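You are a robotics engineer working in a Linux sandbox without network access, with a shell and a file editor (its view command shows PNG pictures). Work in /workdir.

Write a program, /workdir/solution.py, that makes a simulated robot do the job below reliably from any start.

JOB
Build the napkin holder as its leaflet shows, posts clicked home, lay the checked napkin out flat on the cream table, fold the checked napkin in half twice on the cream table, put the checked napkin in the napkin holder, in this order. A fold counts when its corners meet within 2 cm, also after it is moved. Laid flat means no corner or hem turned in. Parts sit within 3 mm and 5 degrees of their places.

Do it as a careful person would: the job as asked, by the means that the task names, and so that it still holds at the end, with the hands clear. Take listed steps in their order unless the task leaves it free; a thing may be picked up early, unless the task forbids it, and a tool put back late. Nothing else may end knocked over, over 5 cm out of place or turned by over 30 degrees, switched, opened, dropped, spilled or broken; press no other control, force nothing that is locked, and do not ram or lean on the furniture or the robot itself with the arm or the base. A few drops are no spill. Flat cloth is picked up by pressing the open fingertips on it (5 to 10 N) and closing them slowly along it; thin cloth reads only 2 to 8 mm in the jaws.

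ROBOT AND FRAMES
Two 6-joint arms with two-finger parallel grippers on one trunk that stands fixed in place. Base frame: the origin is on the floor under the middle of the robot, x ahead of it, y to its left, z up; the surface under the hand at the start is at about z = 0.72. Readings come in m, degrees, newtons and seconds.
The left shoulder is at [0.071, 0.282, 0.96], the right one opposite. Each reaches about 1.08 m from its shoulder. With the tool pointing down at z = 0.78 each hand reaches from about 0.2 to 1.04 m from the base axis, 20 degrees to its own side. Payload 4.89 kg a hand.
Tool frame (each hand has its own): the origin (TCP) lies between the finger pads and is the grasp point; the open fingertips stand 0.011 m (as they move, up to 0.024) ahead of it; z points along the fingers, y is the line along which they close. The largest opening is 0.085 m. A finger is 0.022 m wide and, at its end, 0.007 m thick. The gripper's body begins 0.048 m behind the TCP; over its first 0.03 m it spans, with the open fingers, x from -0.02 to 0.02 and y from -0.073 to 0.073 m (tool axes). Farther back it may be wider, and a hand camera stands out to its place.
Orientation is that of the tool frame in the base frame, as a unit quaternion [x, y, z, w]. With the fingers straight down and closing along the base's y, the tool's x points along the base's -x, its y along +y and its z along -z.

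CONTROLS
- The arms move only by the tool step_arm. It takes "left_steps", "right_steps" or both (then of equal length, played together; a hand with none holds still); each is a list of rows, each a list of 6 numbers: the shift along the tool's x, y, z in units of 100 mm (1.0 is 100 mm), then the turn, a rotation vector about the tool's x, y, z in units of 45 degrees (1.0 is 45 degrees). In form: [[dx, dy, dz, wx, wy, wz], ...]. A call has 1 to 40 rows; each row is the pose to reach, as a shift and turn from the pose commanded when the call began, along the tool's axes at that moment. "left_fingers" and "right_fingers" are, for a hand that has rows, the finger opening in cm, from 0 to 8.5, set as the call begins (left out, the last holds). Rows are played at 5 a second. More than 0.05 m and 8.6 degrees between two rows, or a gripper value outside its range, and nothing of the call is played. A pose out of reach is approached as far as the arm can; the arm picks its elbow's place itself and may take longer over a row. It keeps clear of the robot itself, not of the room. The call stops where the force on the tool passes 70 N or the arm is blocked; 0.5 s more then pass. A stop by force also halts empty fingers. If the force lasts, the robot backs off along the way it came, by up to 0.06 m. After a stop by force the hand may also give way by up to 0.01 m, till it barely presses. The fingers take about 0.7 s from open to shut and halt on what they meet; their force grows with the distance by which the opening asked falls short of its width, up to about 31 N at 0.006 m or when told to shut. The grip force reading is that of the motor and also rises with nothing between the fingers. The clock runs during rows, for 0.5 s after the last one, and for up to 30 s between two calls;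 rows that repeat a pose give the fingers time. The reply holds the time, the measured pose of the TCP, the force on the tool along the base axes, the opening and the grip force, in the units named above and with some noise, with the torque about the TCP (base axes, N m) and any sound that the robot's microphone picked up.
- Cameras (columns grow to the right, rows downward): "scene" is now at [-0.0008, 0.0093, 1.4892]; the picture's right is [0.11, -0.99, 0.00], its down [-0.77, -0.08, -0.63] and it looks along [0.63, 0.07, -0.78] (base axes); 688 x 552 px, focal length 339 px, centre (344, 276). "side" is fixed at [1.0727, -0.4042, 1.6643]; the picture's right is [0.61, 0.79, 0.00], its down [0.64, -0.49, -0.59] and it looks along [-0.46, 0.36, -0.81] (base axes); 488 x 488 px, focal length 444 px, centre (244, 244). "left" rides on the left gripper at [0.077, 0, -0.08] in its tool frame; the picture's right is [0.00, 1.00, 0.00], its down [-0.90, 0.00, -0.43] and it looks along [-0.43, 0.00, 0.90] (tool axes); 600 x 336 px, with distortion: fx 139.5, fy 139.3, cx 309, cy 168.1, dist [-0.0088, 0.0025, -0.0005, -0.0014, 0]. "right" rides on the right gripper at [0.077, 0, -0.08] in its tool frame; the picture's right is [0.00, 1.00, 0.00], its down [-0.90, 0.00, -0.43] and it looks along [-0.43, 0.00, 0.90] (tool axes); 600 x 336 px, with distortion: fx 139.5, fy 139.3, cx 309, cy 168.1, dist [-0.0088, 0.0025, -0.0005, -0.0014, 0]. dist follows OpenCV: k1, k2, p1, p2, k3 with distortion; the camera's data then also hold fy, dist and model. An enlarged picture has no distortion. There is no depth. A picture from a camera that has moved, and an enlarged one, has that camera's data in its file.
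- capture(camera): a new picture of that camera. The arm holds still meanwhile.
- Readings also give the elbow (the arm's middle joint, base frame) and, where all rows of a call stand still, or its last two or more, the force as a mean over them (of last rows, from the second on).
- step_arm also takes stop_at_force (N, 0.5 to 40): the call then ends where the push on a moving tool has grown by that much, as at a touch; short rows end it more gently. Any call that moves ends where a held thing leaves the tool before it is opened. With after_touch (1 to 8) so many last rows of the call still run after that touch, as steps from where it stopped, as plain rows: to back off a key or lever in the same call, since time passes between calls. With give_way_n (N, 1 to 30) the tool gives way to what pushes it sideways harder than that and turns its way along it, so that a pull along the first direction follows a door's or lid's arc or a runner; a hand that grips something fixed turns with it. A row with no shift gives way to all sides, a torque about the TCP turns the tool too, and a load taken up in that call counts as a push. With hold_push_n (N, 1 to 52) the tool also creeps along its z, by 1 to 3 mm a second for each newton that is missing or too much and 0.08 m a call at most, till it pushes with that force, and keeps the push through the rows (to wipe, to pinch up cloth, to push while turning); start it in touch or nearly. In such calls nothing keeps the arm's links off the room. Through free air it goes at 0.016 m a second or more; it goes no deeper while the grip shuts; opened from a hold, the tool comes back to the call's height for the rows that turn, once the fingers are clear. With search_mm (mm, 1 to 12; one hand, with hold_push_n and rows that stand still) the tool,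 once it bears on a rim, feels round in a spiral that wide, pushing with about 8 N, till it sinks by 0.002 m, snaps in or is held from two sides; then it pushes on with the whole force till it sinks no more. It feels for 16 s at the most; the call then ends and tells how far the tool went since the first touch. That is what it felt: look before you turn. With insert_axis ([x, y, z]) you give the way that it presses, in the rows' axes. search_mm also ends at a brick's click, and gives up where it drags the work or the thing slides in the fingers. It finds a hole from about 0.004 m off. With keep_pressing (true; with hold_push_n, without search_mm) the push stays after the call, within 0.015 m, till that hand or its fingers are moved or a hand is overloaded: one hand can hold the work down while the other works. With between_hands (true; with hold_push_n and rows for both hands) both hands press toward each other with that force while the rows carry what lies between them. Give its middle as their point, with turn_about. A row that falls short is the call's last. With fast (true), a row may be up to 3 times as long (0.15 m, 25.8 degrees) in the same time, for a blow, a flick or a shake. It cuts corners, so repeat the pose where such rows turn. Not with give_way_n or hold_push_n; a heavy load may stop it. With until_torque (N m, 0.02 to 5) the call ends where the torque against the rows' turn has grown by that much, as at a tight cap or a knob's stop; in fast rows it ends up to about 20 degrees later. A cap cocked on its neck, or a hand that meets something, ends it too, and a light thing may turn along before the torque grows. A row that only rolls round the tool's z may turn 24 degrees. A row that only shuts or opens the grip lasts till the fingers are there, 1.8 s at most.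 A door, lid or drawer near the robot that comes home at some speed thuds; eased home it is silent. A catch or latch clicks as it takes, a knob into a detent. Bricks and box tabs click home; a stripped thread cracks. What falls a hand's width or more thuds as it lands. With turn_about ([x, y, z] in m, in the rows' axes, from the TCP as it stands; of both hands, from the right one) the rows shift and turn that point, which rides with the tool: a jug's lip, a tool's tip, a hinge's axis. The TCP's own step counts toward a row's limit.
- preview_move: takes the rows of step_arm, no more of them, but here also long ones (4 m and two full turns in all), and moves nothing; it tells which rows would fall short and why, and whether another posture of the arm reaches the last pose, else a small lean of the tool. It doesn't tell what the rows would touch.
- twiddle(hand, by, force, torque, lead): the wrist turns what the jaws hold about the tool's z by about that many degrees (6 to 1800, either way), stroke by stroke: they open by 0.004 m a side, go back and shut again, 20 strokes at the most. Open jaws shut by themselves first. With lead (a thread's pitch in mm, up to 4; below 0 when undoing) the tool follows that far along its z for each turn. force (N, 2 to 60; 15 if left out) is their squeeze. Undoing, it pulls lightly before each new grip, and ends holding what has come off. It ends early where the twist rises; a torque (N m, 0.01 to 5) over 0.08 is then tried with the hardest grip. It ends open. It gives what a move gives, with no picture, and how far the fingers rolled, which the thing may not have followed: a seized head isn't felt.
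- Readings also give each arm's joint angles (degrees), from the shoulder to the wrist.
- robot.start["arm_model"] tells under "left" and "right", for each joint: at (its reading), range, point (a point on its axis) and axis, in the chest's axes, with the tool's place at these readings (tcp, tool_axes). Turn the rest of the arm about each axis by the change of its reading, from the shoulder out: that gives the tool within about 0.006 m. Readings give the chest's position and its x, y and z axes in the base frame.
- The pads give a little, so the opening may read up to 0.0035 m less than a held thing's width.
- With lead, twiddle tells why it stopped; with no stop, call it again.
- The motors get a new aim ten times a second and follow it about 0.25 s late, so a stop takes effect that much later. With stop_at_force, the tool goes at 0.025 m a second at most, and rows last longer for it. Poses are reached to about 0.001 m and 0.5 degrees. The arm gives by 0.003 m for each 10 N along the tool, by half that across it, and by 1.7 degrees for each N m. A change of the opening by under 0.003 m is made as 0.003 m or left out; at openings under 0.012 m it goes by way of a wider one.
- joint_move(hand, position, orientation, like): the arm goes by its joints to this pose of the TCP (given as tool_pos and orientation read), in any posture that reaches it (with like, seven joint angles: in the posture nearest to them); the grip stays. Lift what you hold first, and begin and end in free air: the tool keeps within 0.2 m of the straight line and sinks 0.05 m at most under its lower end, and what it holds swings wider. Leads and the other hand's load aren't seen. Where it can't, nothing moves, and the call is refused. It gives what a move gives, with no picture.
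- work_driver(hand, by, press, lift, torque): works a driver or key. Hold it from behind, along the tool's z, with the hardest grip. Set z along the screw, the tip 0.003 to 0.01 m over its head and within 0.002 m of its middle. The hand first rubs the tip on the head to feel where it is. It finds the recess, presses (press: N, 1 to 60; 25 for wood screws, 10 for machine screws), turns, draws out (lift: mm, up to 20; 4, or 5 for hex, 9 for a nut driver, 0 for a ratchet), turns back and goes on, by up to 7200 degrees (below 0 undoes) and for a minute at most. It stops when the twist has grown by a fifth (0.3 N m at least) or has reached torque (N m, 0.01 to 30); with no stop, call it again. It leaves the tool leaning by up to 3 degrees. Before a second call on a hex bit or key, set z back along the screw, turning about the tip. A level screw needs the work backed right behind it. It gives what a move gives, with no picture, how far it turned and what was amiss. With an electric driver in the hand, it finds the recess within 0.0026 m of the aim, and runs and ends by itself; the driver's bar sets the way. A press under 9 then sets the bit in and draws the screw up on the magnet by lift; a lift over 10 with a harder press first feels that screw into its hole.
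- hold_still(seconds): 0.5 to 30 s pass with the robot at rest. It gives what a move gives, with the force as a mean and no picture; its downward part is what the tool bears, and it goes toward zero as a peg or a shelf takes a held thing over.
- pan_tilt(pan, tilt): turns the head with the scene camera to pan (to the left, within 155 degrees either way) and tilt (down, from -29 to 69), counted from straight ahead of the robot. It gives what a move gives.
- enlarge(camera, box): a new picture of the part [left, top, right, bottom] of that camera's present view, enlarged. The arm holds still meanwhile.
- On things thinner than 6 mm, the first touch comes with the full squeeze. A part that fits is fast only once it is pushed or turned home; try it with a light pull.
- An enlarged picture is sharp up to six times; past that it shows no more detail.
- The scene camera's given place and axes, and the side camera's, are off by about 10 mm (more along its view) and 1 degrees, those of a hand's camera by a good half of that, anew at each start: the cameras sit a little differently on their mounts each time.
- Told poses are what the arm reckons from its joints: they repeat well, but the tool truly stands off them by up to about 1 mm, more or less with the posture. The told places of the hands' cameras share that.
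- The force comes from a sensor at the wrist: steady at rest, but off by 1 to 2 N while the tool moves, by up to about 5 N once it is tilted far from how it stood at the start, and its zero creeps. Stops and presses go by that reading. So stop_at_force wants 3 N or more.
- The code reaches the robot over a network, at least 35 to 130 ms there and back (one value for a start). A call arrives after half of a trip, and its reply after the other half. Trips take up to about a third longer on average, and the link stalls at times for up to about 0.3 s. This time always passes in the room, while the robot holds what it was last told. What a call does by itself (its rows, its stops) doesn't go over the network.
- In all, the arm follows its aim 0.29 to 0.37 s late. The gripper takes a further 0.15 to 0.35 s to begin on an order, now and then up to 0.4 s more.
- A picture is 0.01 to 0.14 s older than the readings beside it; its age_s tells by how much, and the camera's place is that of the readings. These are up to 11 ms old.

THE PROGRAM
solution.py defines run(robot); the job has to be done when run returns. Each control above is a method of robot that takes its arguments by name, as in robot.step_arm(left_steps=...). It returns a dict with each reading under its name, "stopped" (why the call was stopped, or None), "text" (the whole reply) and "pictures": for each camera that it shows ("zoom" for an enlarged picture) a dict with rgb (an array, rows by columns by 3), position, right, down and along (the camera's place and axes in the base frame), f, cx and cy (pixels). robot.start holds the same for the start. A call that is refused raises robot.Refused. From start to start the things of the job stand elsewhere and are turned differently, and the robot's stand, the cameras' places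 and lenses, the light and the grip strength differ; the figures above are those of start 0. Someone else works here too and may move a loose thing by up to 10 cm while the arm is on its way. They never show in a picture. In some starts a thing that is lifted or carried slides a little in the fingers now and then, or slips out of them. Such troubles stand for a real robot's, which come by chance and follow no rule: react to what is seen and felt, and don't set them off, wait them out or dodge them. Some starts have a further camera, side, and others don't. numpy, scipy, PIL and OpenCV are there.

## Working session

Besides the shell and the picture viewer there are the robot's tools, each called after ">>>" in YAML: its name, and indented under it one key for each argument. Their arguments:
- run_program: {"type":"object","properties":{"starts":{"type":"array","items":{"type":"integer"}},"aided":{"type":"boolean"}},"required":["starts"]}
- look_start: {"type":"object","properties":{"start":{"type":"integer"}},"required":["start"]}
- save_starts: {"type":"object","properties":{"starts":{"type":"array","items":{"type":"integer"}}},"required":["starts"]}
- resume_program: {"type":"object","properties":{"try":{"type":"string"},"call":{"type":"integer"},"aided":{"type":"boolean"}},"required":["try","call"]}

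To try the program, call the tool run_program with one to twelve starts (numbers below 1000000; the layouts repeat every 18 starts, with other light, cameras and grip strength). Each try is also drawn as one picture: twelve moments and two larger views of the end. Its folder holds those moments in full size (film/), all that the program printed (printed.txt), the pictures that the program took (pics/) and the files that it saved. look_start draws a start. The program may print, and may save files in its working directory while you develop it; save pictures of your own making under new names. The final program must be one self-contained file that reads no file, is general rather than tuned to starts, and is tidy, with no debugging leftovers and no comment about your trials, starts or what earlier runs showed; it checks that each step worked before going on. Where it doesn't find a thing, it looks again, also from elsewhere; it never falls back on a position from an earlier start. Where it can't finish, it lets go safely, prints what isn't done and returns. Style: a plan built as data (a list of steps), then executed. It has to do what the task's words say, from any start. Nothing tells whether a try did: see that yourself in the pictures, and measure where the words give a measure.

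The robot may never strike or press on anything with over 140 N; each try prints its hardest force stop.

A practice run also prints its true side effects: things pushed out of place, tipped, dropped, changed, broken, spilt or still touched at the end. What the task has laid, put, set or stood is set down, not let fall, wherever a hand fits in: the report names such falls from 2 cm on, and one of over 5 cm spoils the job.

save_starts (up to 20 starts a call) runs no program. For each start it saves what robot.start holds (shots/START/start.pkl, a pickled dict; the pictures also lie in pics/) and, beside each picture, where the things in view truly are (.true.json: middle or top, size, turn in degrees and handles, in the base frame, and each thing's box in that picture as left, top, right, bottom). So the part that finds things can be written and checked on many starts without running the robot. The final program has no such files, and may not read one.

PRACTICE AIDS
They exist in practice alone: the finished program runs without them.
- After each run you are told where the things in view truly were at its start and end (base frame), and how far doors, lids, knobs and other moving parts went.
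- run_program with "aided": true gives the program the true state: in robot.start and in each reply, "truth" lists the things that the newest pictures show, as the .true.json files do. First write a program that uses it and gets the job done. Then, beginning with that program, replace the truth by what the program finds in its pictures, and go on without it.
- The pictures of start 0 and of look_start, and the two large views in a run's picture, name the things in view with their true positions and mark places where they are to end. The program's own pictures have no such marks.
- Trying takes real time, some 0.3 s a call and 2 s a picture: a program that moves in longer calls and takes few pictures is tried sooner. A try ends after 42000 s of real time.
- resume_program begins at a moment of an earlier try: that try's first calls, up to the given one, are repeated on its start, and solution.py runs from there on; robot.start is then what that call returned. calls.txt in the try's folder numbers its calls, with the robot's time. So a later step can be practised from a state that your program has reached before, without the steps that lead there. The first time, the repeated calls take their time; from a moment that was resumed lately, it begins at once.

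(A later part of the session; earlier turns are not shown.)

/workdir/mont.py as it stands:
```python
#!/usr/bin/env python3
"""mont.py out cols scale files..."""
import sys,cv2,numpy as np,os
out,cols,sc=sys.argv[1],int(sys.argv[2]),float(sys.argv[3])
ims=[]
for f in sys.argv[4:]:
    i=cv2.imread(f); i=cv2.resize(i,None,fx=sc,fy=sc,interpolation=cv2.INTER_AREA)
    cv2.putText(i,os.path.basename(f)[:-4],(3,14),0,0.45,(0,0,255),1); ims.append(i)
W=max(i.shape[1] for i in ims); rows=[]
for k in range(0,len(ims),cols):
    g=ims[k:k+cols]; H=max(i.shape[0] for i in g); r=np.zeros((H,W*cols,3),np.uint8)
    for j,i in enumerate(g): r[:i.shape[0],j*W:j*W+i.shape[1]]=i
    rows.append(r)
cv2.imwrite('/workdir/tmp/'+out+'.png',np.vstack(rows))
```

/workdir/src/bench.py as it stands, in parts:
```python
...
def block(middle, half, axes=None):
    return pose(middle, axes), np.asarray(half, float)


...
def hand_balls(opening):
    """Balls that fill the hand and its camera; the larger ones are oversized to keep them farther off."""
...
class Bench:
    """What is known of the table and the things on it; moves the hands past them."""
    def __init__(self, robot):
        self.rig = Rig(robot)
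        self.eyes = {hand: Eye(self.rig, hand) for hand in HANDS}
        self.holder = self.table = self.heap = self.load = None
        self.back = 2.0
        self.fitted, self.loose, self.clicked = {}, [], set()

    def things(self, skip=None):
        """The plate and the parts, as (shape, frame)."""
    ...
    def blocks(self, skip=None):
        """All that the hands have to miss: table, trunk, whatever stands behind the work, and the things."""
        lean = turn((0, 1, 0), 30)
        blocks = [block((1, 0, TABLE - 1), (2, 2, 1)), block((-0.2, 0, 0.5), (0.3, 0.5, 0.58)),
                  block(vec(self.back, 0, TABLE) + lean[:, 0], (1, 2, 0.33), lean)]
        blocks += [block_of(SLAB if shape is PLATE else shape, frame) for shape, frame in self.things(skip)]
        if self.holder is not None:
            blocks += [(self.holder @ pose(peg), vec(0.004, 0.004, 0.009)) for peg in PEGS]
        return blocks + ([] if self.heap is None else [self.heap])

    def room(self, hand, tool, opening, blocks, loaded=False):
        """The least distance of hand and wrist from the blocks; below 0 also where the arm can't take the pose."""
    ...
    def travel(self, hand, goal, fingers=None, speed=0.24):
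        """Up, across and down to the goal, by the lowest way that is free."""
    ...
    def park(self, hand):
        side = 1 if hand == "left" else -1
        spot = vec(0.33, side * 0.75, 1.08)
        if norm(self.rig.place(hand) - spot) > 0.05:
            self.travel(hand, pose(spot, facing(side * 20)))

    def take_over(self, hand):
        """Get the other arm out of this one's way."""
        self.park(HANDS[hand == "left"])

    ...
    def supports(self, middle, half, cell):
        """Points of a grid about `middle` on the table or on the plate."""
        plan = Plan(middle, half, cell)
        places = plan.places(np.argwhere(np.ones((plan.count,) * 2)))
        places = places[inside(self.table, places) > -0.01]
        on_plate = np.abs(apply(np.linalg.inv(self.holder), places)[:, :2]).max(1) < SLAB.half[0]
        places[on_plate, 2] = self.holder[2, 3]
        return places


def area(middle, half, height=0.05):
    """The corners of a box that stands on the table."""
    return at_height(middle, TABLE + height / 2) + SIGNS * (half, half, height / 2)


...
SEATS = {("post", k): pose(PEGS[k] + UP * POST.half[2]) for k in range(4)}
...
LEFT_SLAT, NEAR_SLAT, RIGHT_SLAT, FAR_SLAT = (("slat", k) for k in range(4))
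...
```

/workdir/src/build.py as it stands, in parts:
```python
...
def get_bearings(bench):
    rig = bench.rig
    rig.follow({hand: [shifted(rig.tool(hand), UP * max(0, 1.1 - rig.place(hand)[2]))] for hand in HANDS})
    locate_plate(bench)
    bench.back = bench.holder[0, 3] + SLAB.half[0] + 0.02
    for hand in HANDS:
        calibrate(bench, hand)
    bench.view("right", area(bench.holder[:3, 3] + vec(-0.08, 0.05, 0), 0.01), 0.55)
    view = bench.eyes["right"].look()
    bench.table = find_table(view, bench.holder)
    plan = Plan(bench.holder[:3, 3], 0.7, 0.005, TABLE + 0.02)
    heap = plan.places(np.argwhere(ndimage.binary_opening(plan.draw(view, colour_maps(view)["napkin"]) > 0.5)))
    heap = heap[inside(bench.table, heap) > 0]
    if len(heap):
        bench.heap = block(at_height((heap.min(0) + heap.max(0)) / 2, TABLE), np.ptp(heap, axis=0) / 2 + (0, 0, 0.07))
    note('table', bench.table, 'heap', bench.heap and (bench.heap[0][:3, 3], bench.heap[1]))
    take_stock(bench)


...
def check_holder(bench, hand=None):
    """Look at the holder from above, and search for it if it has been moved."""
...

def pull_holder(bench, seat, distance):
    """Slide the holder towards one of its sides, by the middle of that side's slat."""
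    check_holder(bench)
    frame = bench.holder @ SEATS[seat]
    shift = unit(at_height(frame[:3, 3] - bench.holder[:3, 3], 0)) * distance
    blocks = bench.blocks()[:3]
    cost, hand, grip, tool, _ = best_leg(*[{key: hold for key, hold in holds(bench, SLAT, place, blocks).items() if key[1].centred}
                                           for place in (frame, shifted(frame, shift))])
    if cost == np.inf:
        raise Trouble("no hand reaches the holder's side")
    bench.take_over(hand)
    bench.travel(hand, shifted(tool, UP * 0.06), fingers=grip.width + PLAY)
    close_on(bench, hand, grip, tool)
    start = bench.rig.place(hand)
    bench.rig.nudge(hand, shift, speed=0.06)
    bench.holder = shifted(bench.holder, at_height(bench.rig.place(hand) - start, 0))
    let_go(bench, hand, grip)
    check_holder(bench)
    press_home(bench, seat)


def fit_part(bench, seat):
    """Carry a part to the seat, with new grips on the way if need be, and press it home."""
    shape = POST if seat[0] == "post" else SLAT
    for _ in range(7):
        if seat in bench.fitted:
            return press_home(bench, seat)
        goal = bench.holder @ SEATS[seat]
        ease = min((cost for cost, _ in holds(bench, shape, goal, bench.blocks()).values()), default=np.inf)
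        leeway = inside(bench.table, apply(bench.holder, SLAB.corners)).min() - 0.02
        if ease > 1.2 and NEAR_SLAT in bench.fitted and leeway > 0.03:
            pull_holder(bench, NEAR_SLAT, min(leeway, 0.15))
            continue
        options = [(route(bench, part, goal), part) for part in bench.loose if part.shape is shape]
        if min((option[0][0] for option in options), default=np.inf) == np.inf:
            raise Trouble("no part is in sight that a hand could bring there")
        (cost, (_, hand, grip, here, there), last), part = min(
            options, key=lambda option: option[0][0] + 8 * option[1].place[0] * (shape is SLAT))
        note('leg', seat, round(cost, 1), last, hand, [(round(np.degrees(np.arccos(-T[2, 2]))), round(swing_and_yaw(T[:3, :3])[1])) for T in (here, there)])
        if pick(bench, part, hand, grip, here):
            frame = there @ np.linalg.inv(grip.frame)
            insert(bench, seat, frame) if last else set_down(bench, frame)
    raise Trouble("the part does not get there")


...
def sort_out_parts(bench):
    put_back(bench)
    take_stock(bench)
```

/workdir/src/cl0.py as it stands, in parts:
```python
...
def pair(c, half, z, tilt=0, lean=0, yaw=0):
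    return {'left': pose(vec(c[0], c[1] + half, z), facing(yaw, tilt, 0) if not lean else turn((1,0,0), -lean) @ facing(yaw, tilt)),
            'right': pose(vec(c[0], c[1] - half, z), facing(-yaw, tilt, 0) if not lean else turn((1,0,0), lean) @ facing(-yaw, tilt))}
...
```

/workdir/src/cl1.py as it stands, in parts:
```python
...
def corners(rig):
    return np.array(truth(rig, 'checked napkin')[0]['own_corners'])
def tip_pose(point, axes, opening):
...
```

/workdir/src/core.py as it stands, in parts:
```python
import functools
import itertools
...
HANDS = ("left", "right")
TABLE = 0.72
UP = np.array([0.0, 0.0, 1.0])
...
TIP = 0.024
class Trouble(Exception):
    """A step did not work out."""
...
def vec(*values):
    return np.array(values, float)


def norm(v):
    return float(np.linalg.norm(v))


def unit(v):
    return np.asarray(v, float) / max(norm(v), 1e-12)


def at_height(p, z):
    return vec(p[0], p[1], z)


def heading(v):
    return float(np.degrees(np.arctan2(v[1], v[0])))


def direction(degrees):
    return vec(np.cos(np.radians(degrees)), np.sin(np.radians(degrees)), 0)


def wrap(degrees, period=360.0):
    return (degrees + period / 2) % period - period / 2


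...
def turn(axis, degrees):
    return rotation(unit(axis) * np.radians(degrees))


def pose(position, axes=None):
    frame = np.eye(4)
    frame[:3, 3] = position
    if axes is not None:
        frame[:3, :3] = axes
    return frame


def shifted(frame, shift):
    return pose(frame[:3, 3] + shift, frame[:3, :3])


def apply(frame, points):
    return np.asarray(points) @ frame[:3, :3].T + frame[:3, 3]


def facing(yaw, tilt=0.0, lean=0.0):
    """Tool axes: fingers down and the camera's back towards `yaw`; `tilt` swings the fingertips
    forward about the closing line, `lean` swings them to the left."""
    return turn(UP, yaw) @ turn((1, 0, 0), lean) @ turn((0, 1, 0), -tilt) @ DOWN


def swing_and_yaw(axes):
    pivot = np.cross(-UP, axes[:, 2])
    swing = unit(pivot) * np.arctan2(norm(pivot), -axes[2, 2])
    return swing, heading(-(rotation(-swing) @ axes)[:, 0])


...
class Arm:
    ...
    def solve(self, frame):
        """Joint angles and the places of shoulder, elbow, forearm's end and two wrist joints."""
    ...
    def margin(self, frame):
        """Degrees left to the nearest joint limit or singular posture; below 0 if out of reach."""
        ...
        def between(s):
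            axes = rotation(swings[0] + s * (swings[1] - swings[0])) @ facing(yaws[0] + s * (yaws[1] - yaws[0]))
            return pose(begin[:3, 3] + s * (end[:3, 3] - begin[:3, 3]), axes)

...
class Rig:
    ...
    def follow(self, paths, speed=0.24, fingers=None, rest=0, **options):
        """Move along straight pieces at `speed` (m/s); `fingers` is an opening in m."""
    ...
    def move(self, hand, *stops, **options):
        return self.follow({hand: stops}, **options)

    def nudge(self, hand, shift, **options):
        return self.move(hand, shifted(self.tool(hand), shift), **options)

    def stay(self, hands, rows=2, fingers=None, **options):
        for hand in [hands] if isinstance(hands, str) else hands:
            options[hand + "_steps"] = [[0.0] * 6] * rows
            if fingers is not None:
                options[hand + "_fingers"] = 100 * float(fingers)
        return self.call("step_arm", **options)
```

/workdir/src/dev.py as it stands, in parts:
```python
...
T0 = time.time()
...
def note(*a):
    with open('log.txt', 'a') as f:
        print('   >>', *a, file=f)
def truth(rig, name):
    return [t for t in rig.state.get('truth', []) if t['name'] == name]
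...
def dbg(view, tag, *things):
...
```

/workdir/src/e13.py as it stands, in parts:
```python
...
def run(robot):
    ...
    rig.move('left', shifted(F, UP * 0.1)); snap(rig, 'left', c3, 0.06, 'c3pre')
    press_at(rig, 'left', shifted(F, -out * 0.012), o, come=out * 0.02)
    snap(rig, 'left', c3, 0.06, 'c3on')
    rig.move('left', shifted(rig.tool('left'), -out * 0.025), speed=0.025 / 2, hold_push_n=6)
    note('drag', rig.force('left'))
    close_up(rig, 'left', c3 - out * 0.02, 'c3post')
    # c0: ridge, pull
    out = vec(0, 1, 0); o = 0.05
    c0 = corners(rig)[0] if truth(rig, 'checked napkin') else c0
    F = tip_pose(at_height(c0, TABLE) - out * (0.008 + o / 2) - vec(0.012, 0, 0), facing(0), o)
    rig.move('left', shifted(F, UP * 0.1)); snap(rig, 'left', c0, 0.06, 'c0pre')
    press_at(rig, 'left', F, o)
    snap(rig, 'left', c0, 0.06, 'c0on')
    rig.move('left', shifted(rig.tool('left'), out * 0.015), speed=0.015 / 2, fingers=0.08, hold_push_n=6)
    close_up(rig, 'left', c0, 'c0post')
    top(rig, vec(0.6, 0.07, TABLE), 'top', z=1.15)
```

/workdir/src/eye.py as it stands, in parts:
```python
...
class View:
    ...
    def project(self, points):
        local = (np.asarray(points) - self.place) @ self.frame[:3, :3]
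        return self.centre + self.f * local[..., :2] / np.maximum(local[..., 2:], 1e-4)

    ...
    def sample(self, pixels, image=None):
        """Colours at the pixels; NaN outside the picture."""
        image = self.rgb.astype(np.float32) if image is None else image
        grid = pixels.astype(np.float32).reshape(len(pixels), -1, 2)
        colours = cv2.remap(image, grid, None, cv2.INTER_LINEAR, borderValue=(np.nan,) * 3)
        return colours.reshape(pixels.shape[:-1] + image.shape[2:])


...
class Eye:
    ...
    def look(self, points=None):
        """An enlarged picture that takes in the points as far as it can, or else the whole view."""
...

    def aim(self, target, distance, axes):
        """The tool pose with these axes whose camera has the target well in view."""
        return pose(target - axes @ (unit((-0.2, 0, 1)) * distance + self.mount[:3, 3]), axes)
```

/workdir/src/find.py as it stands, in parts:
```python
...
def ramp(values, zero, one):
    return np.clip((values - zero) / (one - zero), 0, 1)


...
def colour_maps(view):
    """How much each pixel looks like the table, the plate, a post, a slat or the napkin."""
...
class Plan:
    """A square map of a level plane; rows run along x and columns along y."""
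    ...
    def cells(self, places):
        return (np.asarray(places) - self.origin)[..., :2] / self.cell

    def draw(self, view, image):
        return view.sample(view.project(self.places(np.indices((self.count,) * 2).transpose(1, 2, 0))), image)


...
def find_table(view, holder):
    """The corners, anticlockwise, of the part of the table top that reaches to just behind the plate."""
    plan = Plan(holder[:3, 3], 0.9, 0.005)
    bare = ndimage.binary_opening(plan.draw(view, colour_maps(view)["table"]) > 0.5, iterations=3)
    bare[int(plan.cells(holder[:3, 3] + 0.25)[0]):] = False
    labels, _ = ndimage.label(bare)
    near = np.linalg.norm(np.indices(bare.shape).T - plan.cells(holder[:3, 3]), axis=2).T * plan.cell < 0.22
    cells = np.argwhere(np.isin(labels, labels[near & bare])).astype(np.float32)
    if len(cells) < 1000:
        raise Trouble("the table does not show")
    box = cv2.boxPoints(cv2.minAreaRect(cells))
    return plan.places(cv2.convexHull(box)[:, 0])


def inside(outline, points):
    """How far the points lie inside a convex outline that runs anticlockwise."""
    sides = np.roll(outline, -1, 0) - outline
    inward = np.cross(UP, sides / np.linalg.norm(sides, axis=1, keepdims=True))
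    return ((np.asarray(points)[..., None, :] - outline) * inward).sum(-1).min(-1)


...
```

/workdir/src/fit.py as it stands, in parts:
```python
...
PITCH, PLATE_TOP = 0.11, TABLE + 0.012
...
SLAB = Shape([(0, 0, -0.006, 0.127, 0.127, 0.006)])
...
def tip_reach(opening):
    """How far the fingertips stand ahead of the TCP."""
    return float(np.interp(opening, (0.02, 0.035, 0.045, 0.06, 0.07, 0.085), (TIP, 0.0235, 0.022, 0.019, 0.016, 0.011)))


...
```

View /workdir/tmp/out.png

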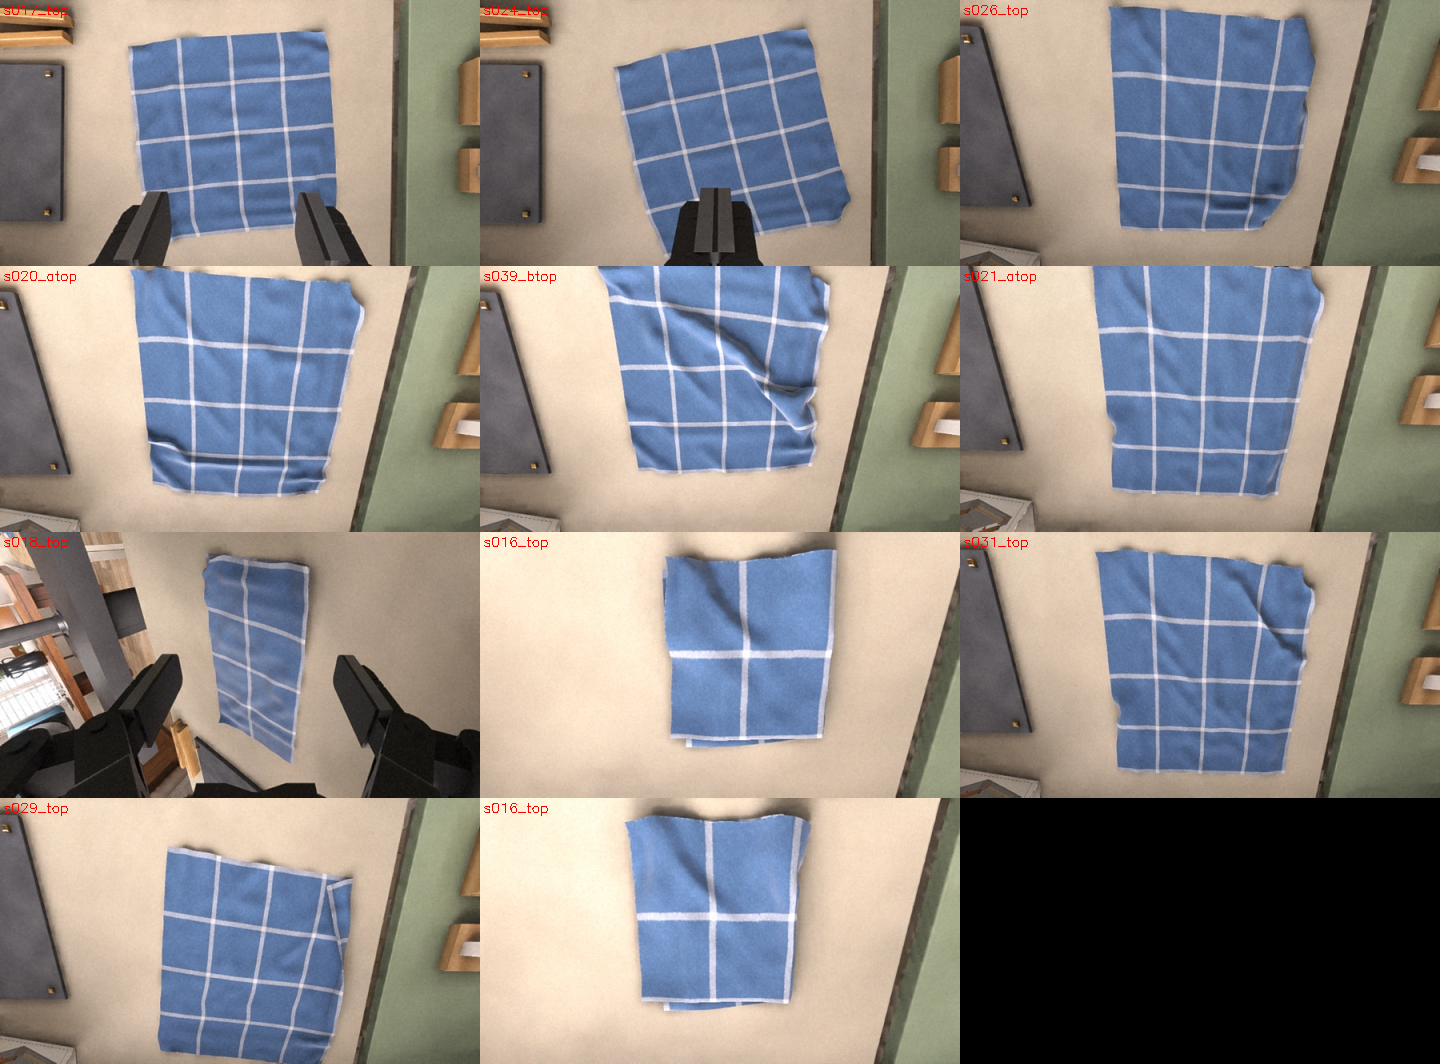

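```bash
cd /workdir; for r in 024 026 027 028 031; do echo == $r; grep ">>" runs/${r}_start4/log.txt | cut -c1-260 | tail -7; done; ./mont.py out 4 0.6 runs/027_start4/s0*.png runs/026_start4/s0*.png
```

```text
== 024
   >> pinch [0.0022, 0.0022]
   >> span 0.21420242762396507 [-1.3 -3.5 -0.3] [-0.9 -1.6 -2.6]
   >> ahang [[0.483, 0.189, 1.101], [0.494, -0.044, 1.096], [0.425, -0.055, 0.784], [0.425, 0.217, 0.807]] open 0.11 top 1.116 sides [0.233 0.32  0.273 0.301]
   >> amid [[0.677, 0.186, 0.873], [0.686, -0.041, 0.863], [0.464, -0.063, 0.734], [0.485, 0.231, 0.721]] open 0.57 top 0.898 sides [0.227 0.258 0.295 0.249]
   >> atop [[0.793, 0.235, 0.721], [0.789, -0.083, 0.721], [0.469, -0.067, 0.736], [0.493, 0.235, 0.721]] open 0.94 top 0.737 sides [0.318 0.321 0.303 0.3  ]
== 026
   >> pinch [0.0022, 0.0022]
   >> hang [[0.633, 0.244, 0.779], [0.645, -0.072, 0.777], [0.616, -0.066, 0.782], [0.63, 0.23, 0.801]] open 0.1 top 0.944 sides [0.316 0.03  0.297 0.026]
   >> low [[0.587, 0.252, 0.721], [0.578, -0.077, 0.721], [0.587, -0.072, 0.739], [0.604, 0.234, 0.722]] open 0.47 top 0.754 sides [0.329 0.021 0.307 0.025]
   >> off [[0.587, 0.252, 0.721], [0.578, -0.077, 0.721], [0.587, -0.071, 0.74], [0.604, 0.234, 0.722]] open 0.48 top 0.74 sides [0.329 0.022 0.306 0.025]
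   >> top [[0.587, 0.252, 0.721], [0.578, -0.077, 0.721], [0.587, -0.071, 0.74], [0.604, 0.234, 0.722]] open 0.48 top 0.74 sides [0.329 0.022 0.306 0.025]
== 027
   >> pinch [0.0032]
   >> hang [[0.606, 0.089, 0.765], [0.596, 0.06, 0.771], [0.607, 0.038, 0.783], [0.613, 0.107, 0.794]] open 0.08 top 0.945 sides [0.031 0.027 0.07  0.035]
   >> low [[0.605, 0.046, 0.721], [0.589, 0.036, 0.721], [0.586, 0.045, 0.75], [0.62, 0.065, 0.731]] open 0.24 top 0.762 sides [0.019 0.031 0.044 0.026]
   >> top [[0.605, 0.046, 0.721], [0.589, 0.035, 0.721], [0.586, 0.043, 0.75], [0.62, 0.065, 0.731]] open 0.25 top 0.75 sides [0.019 0.03  0.045 0.026]
== 028
   >> pinch [0.0025]
   >> pin [[0.604, 0.045, 0.721], [0.585, 0.04, 0.721], [0.58, 0.078, 0.758], [0.619, 0.066, 0.731]] open 0.22 top 0.759 sides [0.02  0.053 0.049 0.028]
   >> hang [[0.622, 0.095, 0.721], [0.589, 0.101, 0.721], [0.64, 0.136, 0.793], [0.617, 0.209, 0.743]] open 0.16 top 0.915 sides [0.034 0.095 0.091 0.116]
   >> low [[0.624, 0.096, 0.721], [0.591, 0.101, 0.721], [0.624, 0.077, 0.726], [0.623, 0.233, 0.732]] open 0.22 top 0.764 sides [0.033 0.041 0.156 0.137]
   >> top [[0.625, 0.096, 0.721], [0.593, 0.099, 0.721], [0.636, 0.055, 0.723], [0.62, 0.245, 0.733]] open 0.24 top 0.782 sides [0.032 0.062 0.191 0.15 ]
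== 031
   >> [ 0.0011  0.0008 -0.0006] [0.3 0.6 1.2]
   >> under [[0.605, 0.046, 0.721], [0.589, 0.035, 0.721], [0.586, 0.043, 0.75], [0.62, 0.065, 0.731]] open 0.25 top 0.75 sides [0.019 0.03  0.045 0.026]
   >> 0.0029
   >> shut [[0.605, 0.046, 0.721], [0.589, 0.031, 0.721], [0.588, 0.038, 0.748], [0.62, 0.065, 0.731]] open 0.24 top 0.756 sides [0.022 0.028 0.045 0.026]
   >> hang [[0.606, 0.087, 0.754], [0.588, 0.077, 0.757], [0.584, 0.057, 0.768], [0.614, 0.081, 0.78]] open 0.06 top 0.931 sides [0.021 0.023 0.04  0.028]
   >> top [[0.599, 0.036, 0.721], [0.59, 0.045, 0.72], [0.587, 0.033, 0.748], [0.611, 0.071, 0.73]] open 0.25 top 0.752 sides [0.013 0.031 0.048 0.038]
```

View /workdir/tmp/out.png

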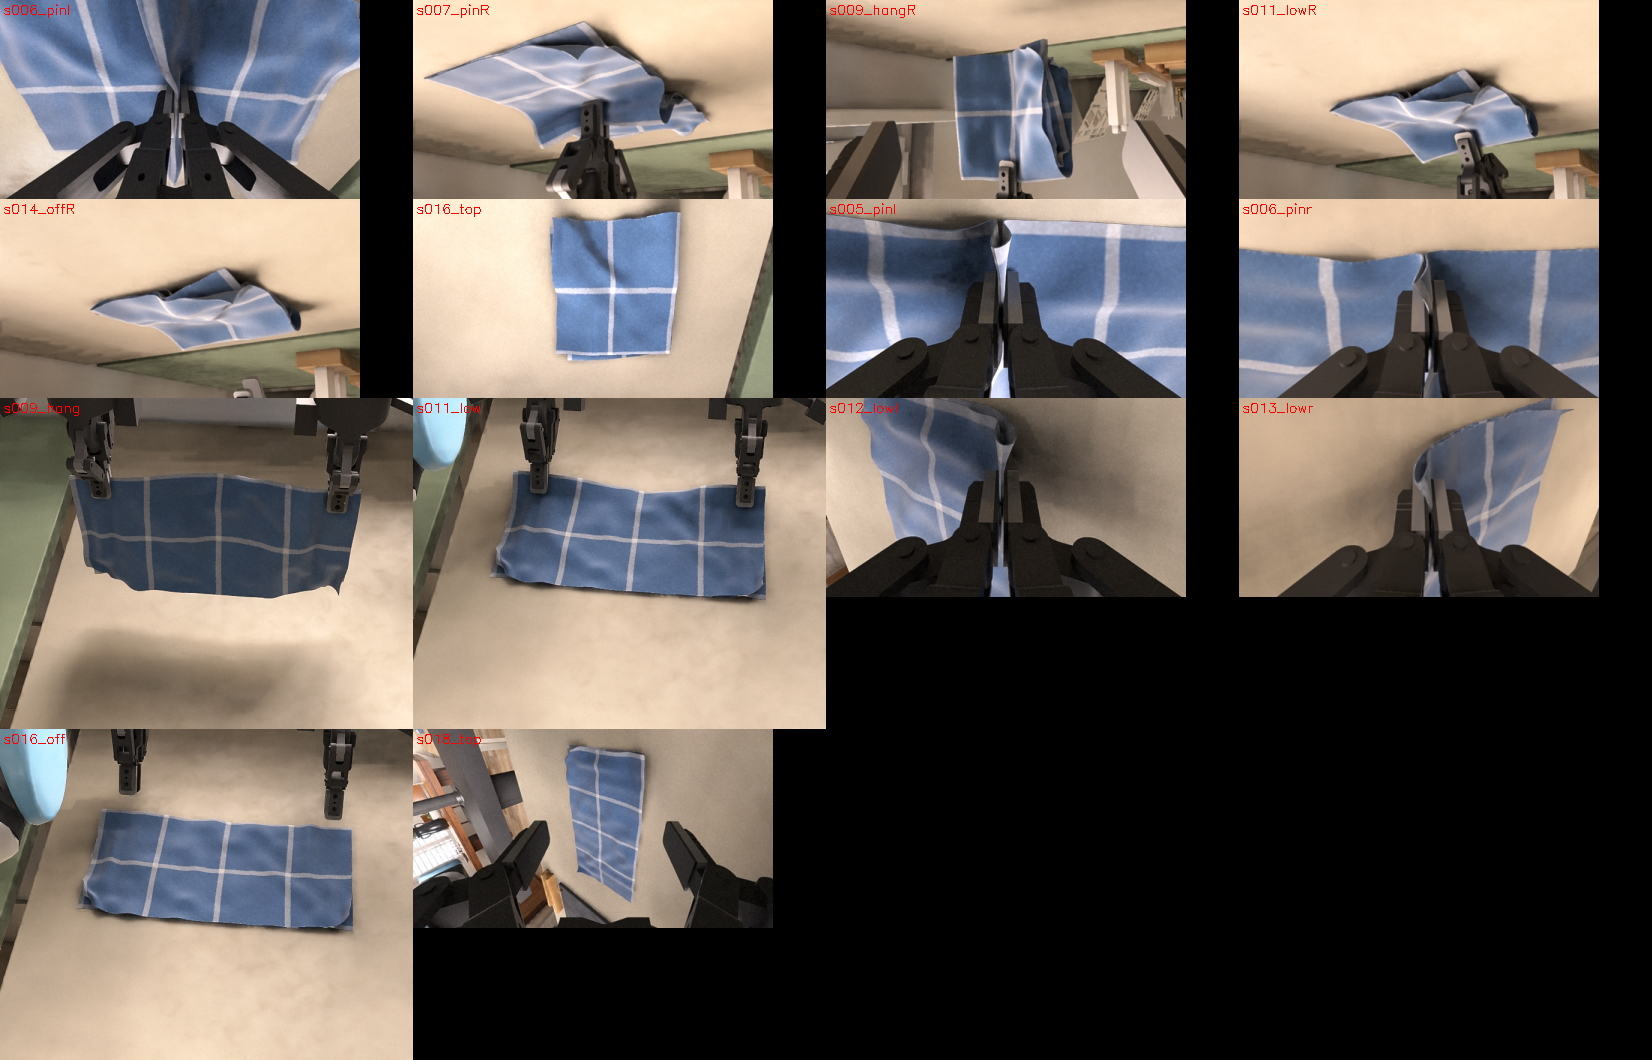

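```bash
cd /workdir
./mont.py out 3 0.8 shots/7/pics/000_scene.png shots/13/pics/000_scene.png shots/14/pics/000_scene.png shots/9/pics/000_scene.png shots/16/pics/000_scene.png shots/10/pics/000_scene.png; for r in runs/021_*; do tail -2 $r/printed.txt; tail -1 $r/calls.txt; done
```

```text
('post', 1) the fingers did not shut on the part
done 4 484
237 402.3 s enlarge
('post', 1) the fingers did not shut on the part
done 4 599
284 503.4 s enlarge
('slat', 2) the part has slipped in or out of the fingers
done 4 518
259 433.6 s enlarge
('post', 3) the part is no longer where it was
('post', 3) the part is no longer where it was
127 221.4 s enlarge
('slat', 2) the part does not go in
done 4 621
299 511.5 s enlarge
```

View /workdir/tmp/out.png

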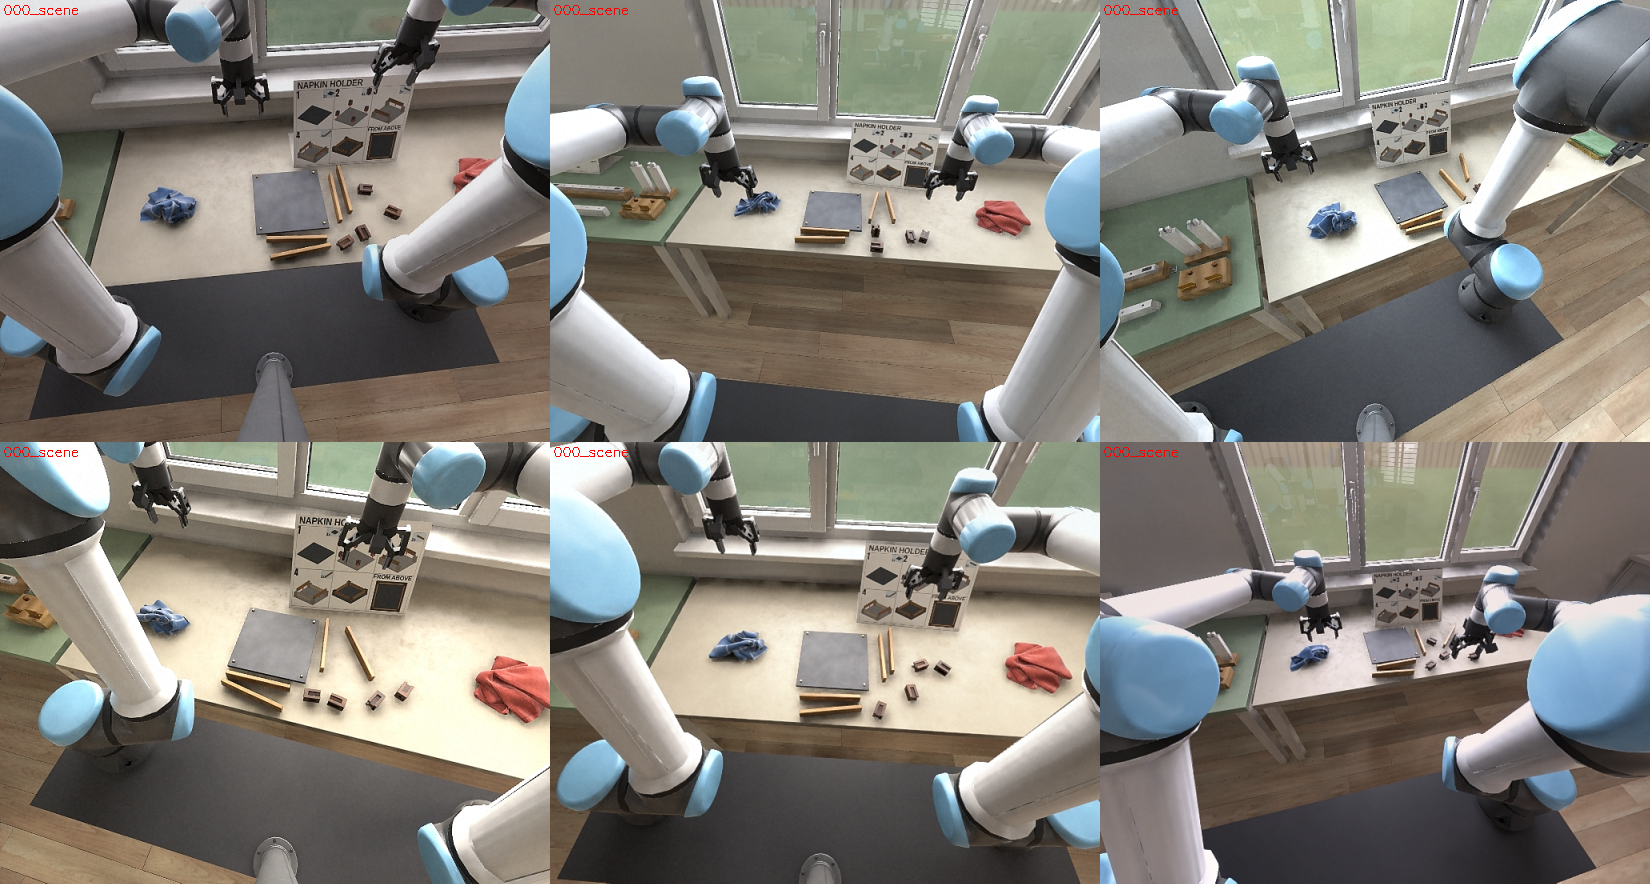

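```bash
cd /workdir; cat > src/outline.py <<'E'


# ---------------------------------------------------------------- the napkin's outline

SIDE, CHECK = 0.328, 0.082


class Outline:
    """The napkin as it lies, seen from above: `mask` and `stripes` are maps on the plan."""

    def __init__(self, plan, mask, stripes):
        contours, _ = cv2.findContours(mask.astype(np.uint8), cv2.RETR_EXTERNAL, cv2.CHAIN_APPROX_NONE)
        rim = ndimage.gaussian_filter1d(plan.places(max(contours, key=len)[:, 0, ::-1]), 1.0, axis=0, mode="wrap")
        along = np.cumsum(np.linalg.norm(rim - np.roll(rim, 1, 0), axis=1))
        self.rim = np.column_stack([np.interp(np.arange(along[0], along[-1], 0.002), along, v) for v in rim.T])
        self.plan, self.mask, self.stripes = plan, mask, stripes & mask
        self.middle = plan.places(np.argwhere(mask).mean(0))
        self.share = mask.sum() * plan.cell ** 2 / SIDE ** 2
        self.depths = (ndimage.distance_transform_edt(mask) - ndimage.distance_transform_edt(~mask)) * plan.cell

    def depth(self, points):
        """How far the points lie inside the outline."""
        return ndimage.map_coordinates(self.depths, self.plan.cells(np.atleast_2d(points)).T, order=1, mode="nearest")

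    def tips(self):
        """The outline's sharp points, as (place, way out, sharpness from 0 to 1)."""
        before, after = (np.roll(self.rim, shift, 0) - self.rim for shift in (18, -18))
        angles = np.abs(wrap(np.degrees(np.arctan2(before[:, 1], before[:, 0]) - np.arctan2(after[:, 1], after[:, 0]))))
        sharp = (angles == ndimage.minimum_filter1d(angles, 21, mode="wrap")) & (angles < 150)
        sharp &= self.depth(self.rim + (before + after) / 2) > 0
        return [(self.rim[k], -unit(unit(before[k]) + unit(after[k])), float(ramp(angles[k], 150, 100)))
                for k in np.flatnonzero(sharp)]

    def hemness(self, first, second):
        """How much the line between two points looks like a hem: at the rim, and in line with the stripes near it."""
        line = np.linspace(first, second, 20)
        rows, columns = np.gradient(cv2.GaussianBlur(self.stripes.astype(np.float32), (0, 0), 1.5))
        slopes = (rows + 1j * columns)[self.stripes]
        offsets = self.plan.places(np.argwhere(self.stripes))[:, None] - line
        slopes = slopes[np.linalg.norm(offsets, axis=2).min(1) < 0.1]
        in_line = np.abs(slopes) @ np.cos(4 * (np.angle(slopes) - np.radians(heading(second - first))))
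        return (np.mean(np.abs(self.depth(line)) < 0.012) + in_line / (np.abs(slopes).sum() + 1)) / 2

    def band(self, angle):
        """The middle of the napkin along that heading if its hems ran across it, and how well the stripes agree."""
        normal = direction(angle)
        rim = (self.rim - self.middle) @ normal
        stripes = (self.plan.places(np.argwhere(self.stripes)) - self.middle) @ normal
        spare = (SIDE - np.ptp(rim)) / 2
        middles = (rim.max() + rim.min()) / 2 + np.linspace(-1, 1, 41) * max(spare, 0)

        def near(values, line):
            return np.exp(-((values - middles[:, None] - line) / 0.005) ** 2).sum(1)

        scores = sum(near(stripes, k * CHECK) for k in (-1, 0, 1)) + sum(near(rim, k * SIDE / 2) for k in (-1, 1))
        return scores.max() * ramp(spare, -0.02, -0.003), angle, middles[scores.argmax()] * (spare > 0.006 or 1)

    @functools.cached_property
    def corners(self):
        """Where the four corners would be, in turn, if nothing were turned in."""
        first = max(self.band(angle) for angle in np.arange(0, 180, 1.5))
        first = max(self.band(first[1] + angle) for angle in np.arange(-1, 1.1, 0.5))
        second = max(self.band(first[1] + 90 + angle) for angle in np.arange(-8, 8.1, 0.5))
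        normals = np.array([direction(first[1]), direction(second[1]), UP])
        return np.array([self.middle + np.linalg.solve(normals, (first[2] + a * SIDE / 2, second[2] + b * SIDE / 2, 0))
                         for a, b in ((1, 1), (-1, 1), (-1, -1), (1, -1))])

    def gaps(self):
        """Points along the hems' proper places, corners first, as (distance from the cloth, point, way out)."""
        centre, found = self.corners.mean(0), []
        for share, (corner, following) in itertools.product(np.arange(8) / 8, zip(self.corners, np.roll(self.corners, -1, 0))):
            point = corner + share * (following - corner)
            out = unit((corner + following) / 2 - centre) if share else unit(corner - centre)
            nearest = self.rim[np.linalg.norm(self.rim - point, axis=1).argmin()]
            found.append((-self.depth(point)[0], point, unit(out * 0.008 + point - nearest)))
        return found

    @property
    def roughly_square(self):
        return self.share > 0.72 and inside(self.corners, self.rim).min() > -0.022

    @property
    def flat(self):
        return self.share > 0.95 and max(gap for gap, _, _ in self.gaps()) < 0.012

    def box(self):
        """The middle of the smallest rectangle around the outline and its two sides as vectors, the longer first."""
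        corners = self.plan.places(cv2.boxPoints(cv2.minAreaRect(self.plan.cells(self.rim).astype(np.float32))))
        return corners.mean(0), *sorted((corners[1] - corners[0], corners[2] - corners[1]), key=norm, reverse=True)

    def measures(self, length, width):
        """Is it a rectangle of about that size?"""
        _, long, short = self.box()
        return (-0.022 < norm(long) - length < 0.02 and -0.022 < norm(short) - width < 0.02
                and self.share * SIDE ** 2 > 0.85 * norm(long) * norm(short))


def blueness(view, points):
    """How much bluer than the table the points look; NaN where they are out of the picture or behind the fingers."""
    red, _, blue = cv2.split(view.logs - view.white.astype(np.float32))
    rays = (points - view.place) @ view.fingers[0][1][:3, :3]
    return np.where(-rays[..., 0] < 0.65 * rays[..., 2], view.sample(view.project(points), blue - red), np.nan)


def trace(view, middle, allowed, height=TABLE):
    """The napkin's outline, or None, and whether all of it shows. `allowed` tells at which points it may lie."""
    plan = Plan(middle, 0.45, 0.002, height + 0.003)
    places = plan.grid()
    blue = blueness(view, places)
    shown = np.isfinite(blue)
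    blue = np.where(shown & allowed(places), blue, 0)
    core = ndimage.binary_opening(blue > 0.42, iterations=2)
    labels, count = ndimage.label(ndimage.binary_dilation(core, iterations=5))
    if not count:
        return None, False
    near = labels == 1 + ndimage.sum(core, labels, range(1, count + 1)).argmax()
    mask = ndimage.binary_fill_holes(ndimage.binary_closing(near & (blue > 0.15), iterations=2))
    mask = ndimage.binary_opening(mask)
    if mask.sum() * plan.cell ** 2 < 0.004:
        return None, False
    red = plan.draw(view, view.logs[..., 0])
    stripes = cv2.morphologyEx(np.nan_to_num(red), cv2.MORPH_TOPHAT, np.ones((7, 7))) > 0.25
    return Outline(plan, mask, stripes), bool(ndimage.binary_erosion(shown, iterations=3)[mask].all())
E
python3 - <<'E'
import re
p='/workdir/src/outline.py'; s=open(p).read()
s=s.replace(" * (spare > 0.006 or 1)","")
open(p,'w').write(s)
p='/workdir/src/find.py'; s=open(p).read()
s=s.replace("""    def draw(self, view, image):
        return view.sample(view.project(self.places(np.indices((self.count,) * 2).transpose(1, 2, 0))), image)
""","""    def grid(self):
        return self.places(np.indices((self.count,) * 2).transpose(1, 2, 0))

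    def draw(self, view, image):
        return view.sample(view.project(self.grid()), image)
""")
s=s.replace("holder[:3, 3] + 0.25)[0]","holder[:3, 3] + 0.32)[0]")
s=s.replace("near = np.linalg.norm(np.indices(bare.shape).T - plan.cells(holder[:3, 3]), axis=2).T * plan.cell < 0.22","near = np.linalg.norm(plan.grid() - holder[:3, 3], axis=2) < 0.22")
open(p,'w').write(s)
p='/workdir/src/bench.py'; s=open(p).read()
s=s.replace("""        plan = Plan(middle, half, cell)
        places = plan.places(np.argwhere(np.ones((plan.count,) * 2)))
""","""        places = Plan(middle, half, cell).grid().reshape(-1, 3)
""")
s=s.replace("""        self.holder = self.table = self.heap = self.load = None
        self.back = 2.0
""","""        self.holder = self.table = self.heap = self.load = None
        self.back, self.back_end = 2.0, 2.0
        self.spot = self.napkin = None
        self.folds, self.trail = 0, None
""")
s=s.replace("block(vec(self.back, 0, TABLE) + lean[:, 0], (1, 2, 0.33), lean)]","block(vec(self.back, self.back_end - 2, TABLE) + lean[:, 0], (1, 2, 0.33), lean)]")
open(p,'w').write(s)
p='/workdir/src/build.py'; s=open(p).read()
s=s.replace('''def pull_holder(bench, seat, distance):
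    """Slide the holder towards one of its sides, by the middle of that side's slat."""
    check_holder(bench)
    frame = bench.holder @ SEATS[seat]
    shift = unit(at_height(frame[:3, 3] - bench.holder[:3, 3], 0)) * distance
''','''def pull_holder(bench, seat, shift):
    """Slide the holder by the middle of one of its slats."""
    check_holder(bench)
    frame = bench.holder @ SEATS[seat]
''')
s=s.replace("pull_holder(bench, NEAR_SLAT, min(leeway, 0.15))","pull_holder(bench, NEAR_SLAT, -bench.holder[:3, 0] * min(leeway, 0.15))")
open(p,'w').write(s)
E
cat > src/cloth.py <<'E'


# ---------------------------------------------------------------- a place for the napkin

AHEAD, LEFT = vec(1, 0, 0), vec(0, 1, 0)
SIDES = {"left": 1, "right": -1}


def look_down(bench, middle, distance, half=None):
    """A picture from as straight above the place as either hand's camera can get."""
    options, blocks = [], bench.blocks()
    for hand, yaw, lean in itertools.product(HANDS, (0, 90, -90, 170, -170), range(0, 60, 10)):
        root = bench.rig.arms[hand].root
        axes = turn(direction(heading(middle - root) - 90), lean) @ facing(yaw)
        tool = bench.eyes[hand].aim(middle, distance, axes, 0.07)
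        if bench.room(hand, tool, 0.085, blocks) > 0.02:
            options.append((lean + abs(yaw) / 40 + 3 * norm(middle - root), hand, tool))
    if not options:
        raise Trouble("no camera gets over that place")
    _, hand, tool = min(options, key=lambda option: option[0])
    bench.take_over(hand)
    bench.travel(hand, tool, fingers=0.085)
    return bench.eyes[hand].look(None if half is None else area(middle, half, 0))


def map_table(bench):
    """A plan of the table, and which of its cells are bare or bear only the holder or the napkin."""
    plan = Plan(bench.holder[:3, 3], 0.9, 0.01)
    free = on_holder(bench, plan.grid(), 0.03)
    for y in (-0.35, 0, 0.4):
        view = look_down(bench, at_height(bench.holder[:3, 3] + LEFT * y, TABLE), 0.5)
        maps = colour_maps(view)
        free |= plan.draw(view, maps["table"]) > 0.5
        free |= ndimage.binary_dilation(plan.draw(view, maps["napkin"]) > 0.5, iterations=3)
        dbg(view, 'map')
    return plan, ndimage.binary_closing(free, iterations=2) & (inside(bench.table, plan.grid()) > 0)


def on_holder(bench, points, margin):
    return np.abs(apply(np.linalg.inv(bench.holder), points)[..., :2]).max(-1) < SLAB.half[0] + margin


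def strain(bench, spot):
    """How awkward it is for the arms to work on a napkin that is spread out about the spot."""
    total = 0.0
    for hand, side in SIDES.items():
        near, far = (norm(at_height(spot + vec(x, side * SIDE / 2, 0) - bench.rig.arms[hand].root, 0))
                     for x in (-SIDE / 2, SIDE / 2))
        total += (max(0, far - 0.8) / 0.1) ** 2 + (max(0, 0.42 - near) / 0.07) ** 2
    return total + (max(0, 0.55 - spot[0]) / 0.05) ** 2


def make_room(bench):
    """Choose a free spot for the napkin that both hands reach, and slide the holder to the right of it."""
    bench.heap = None
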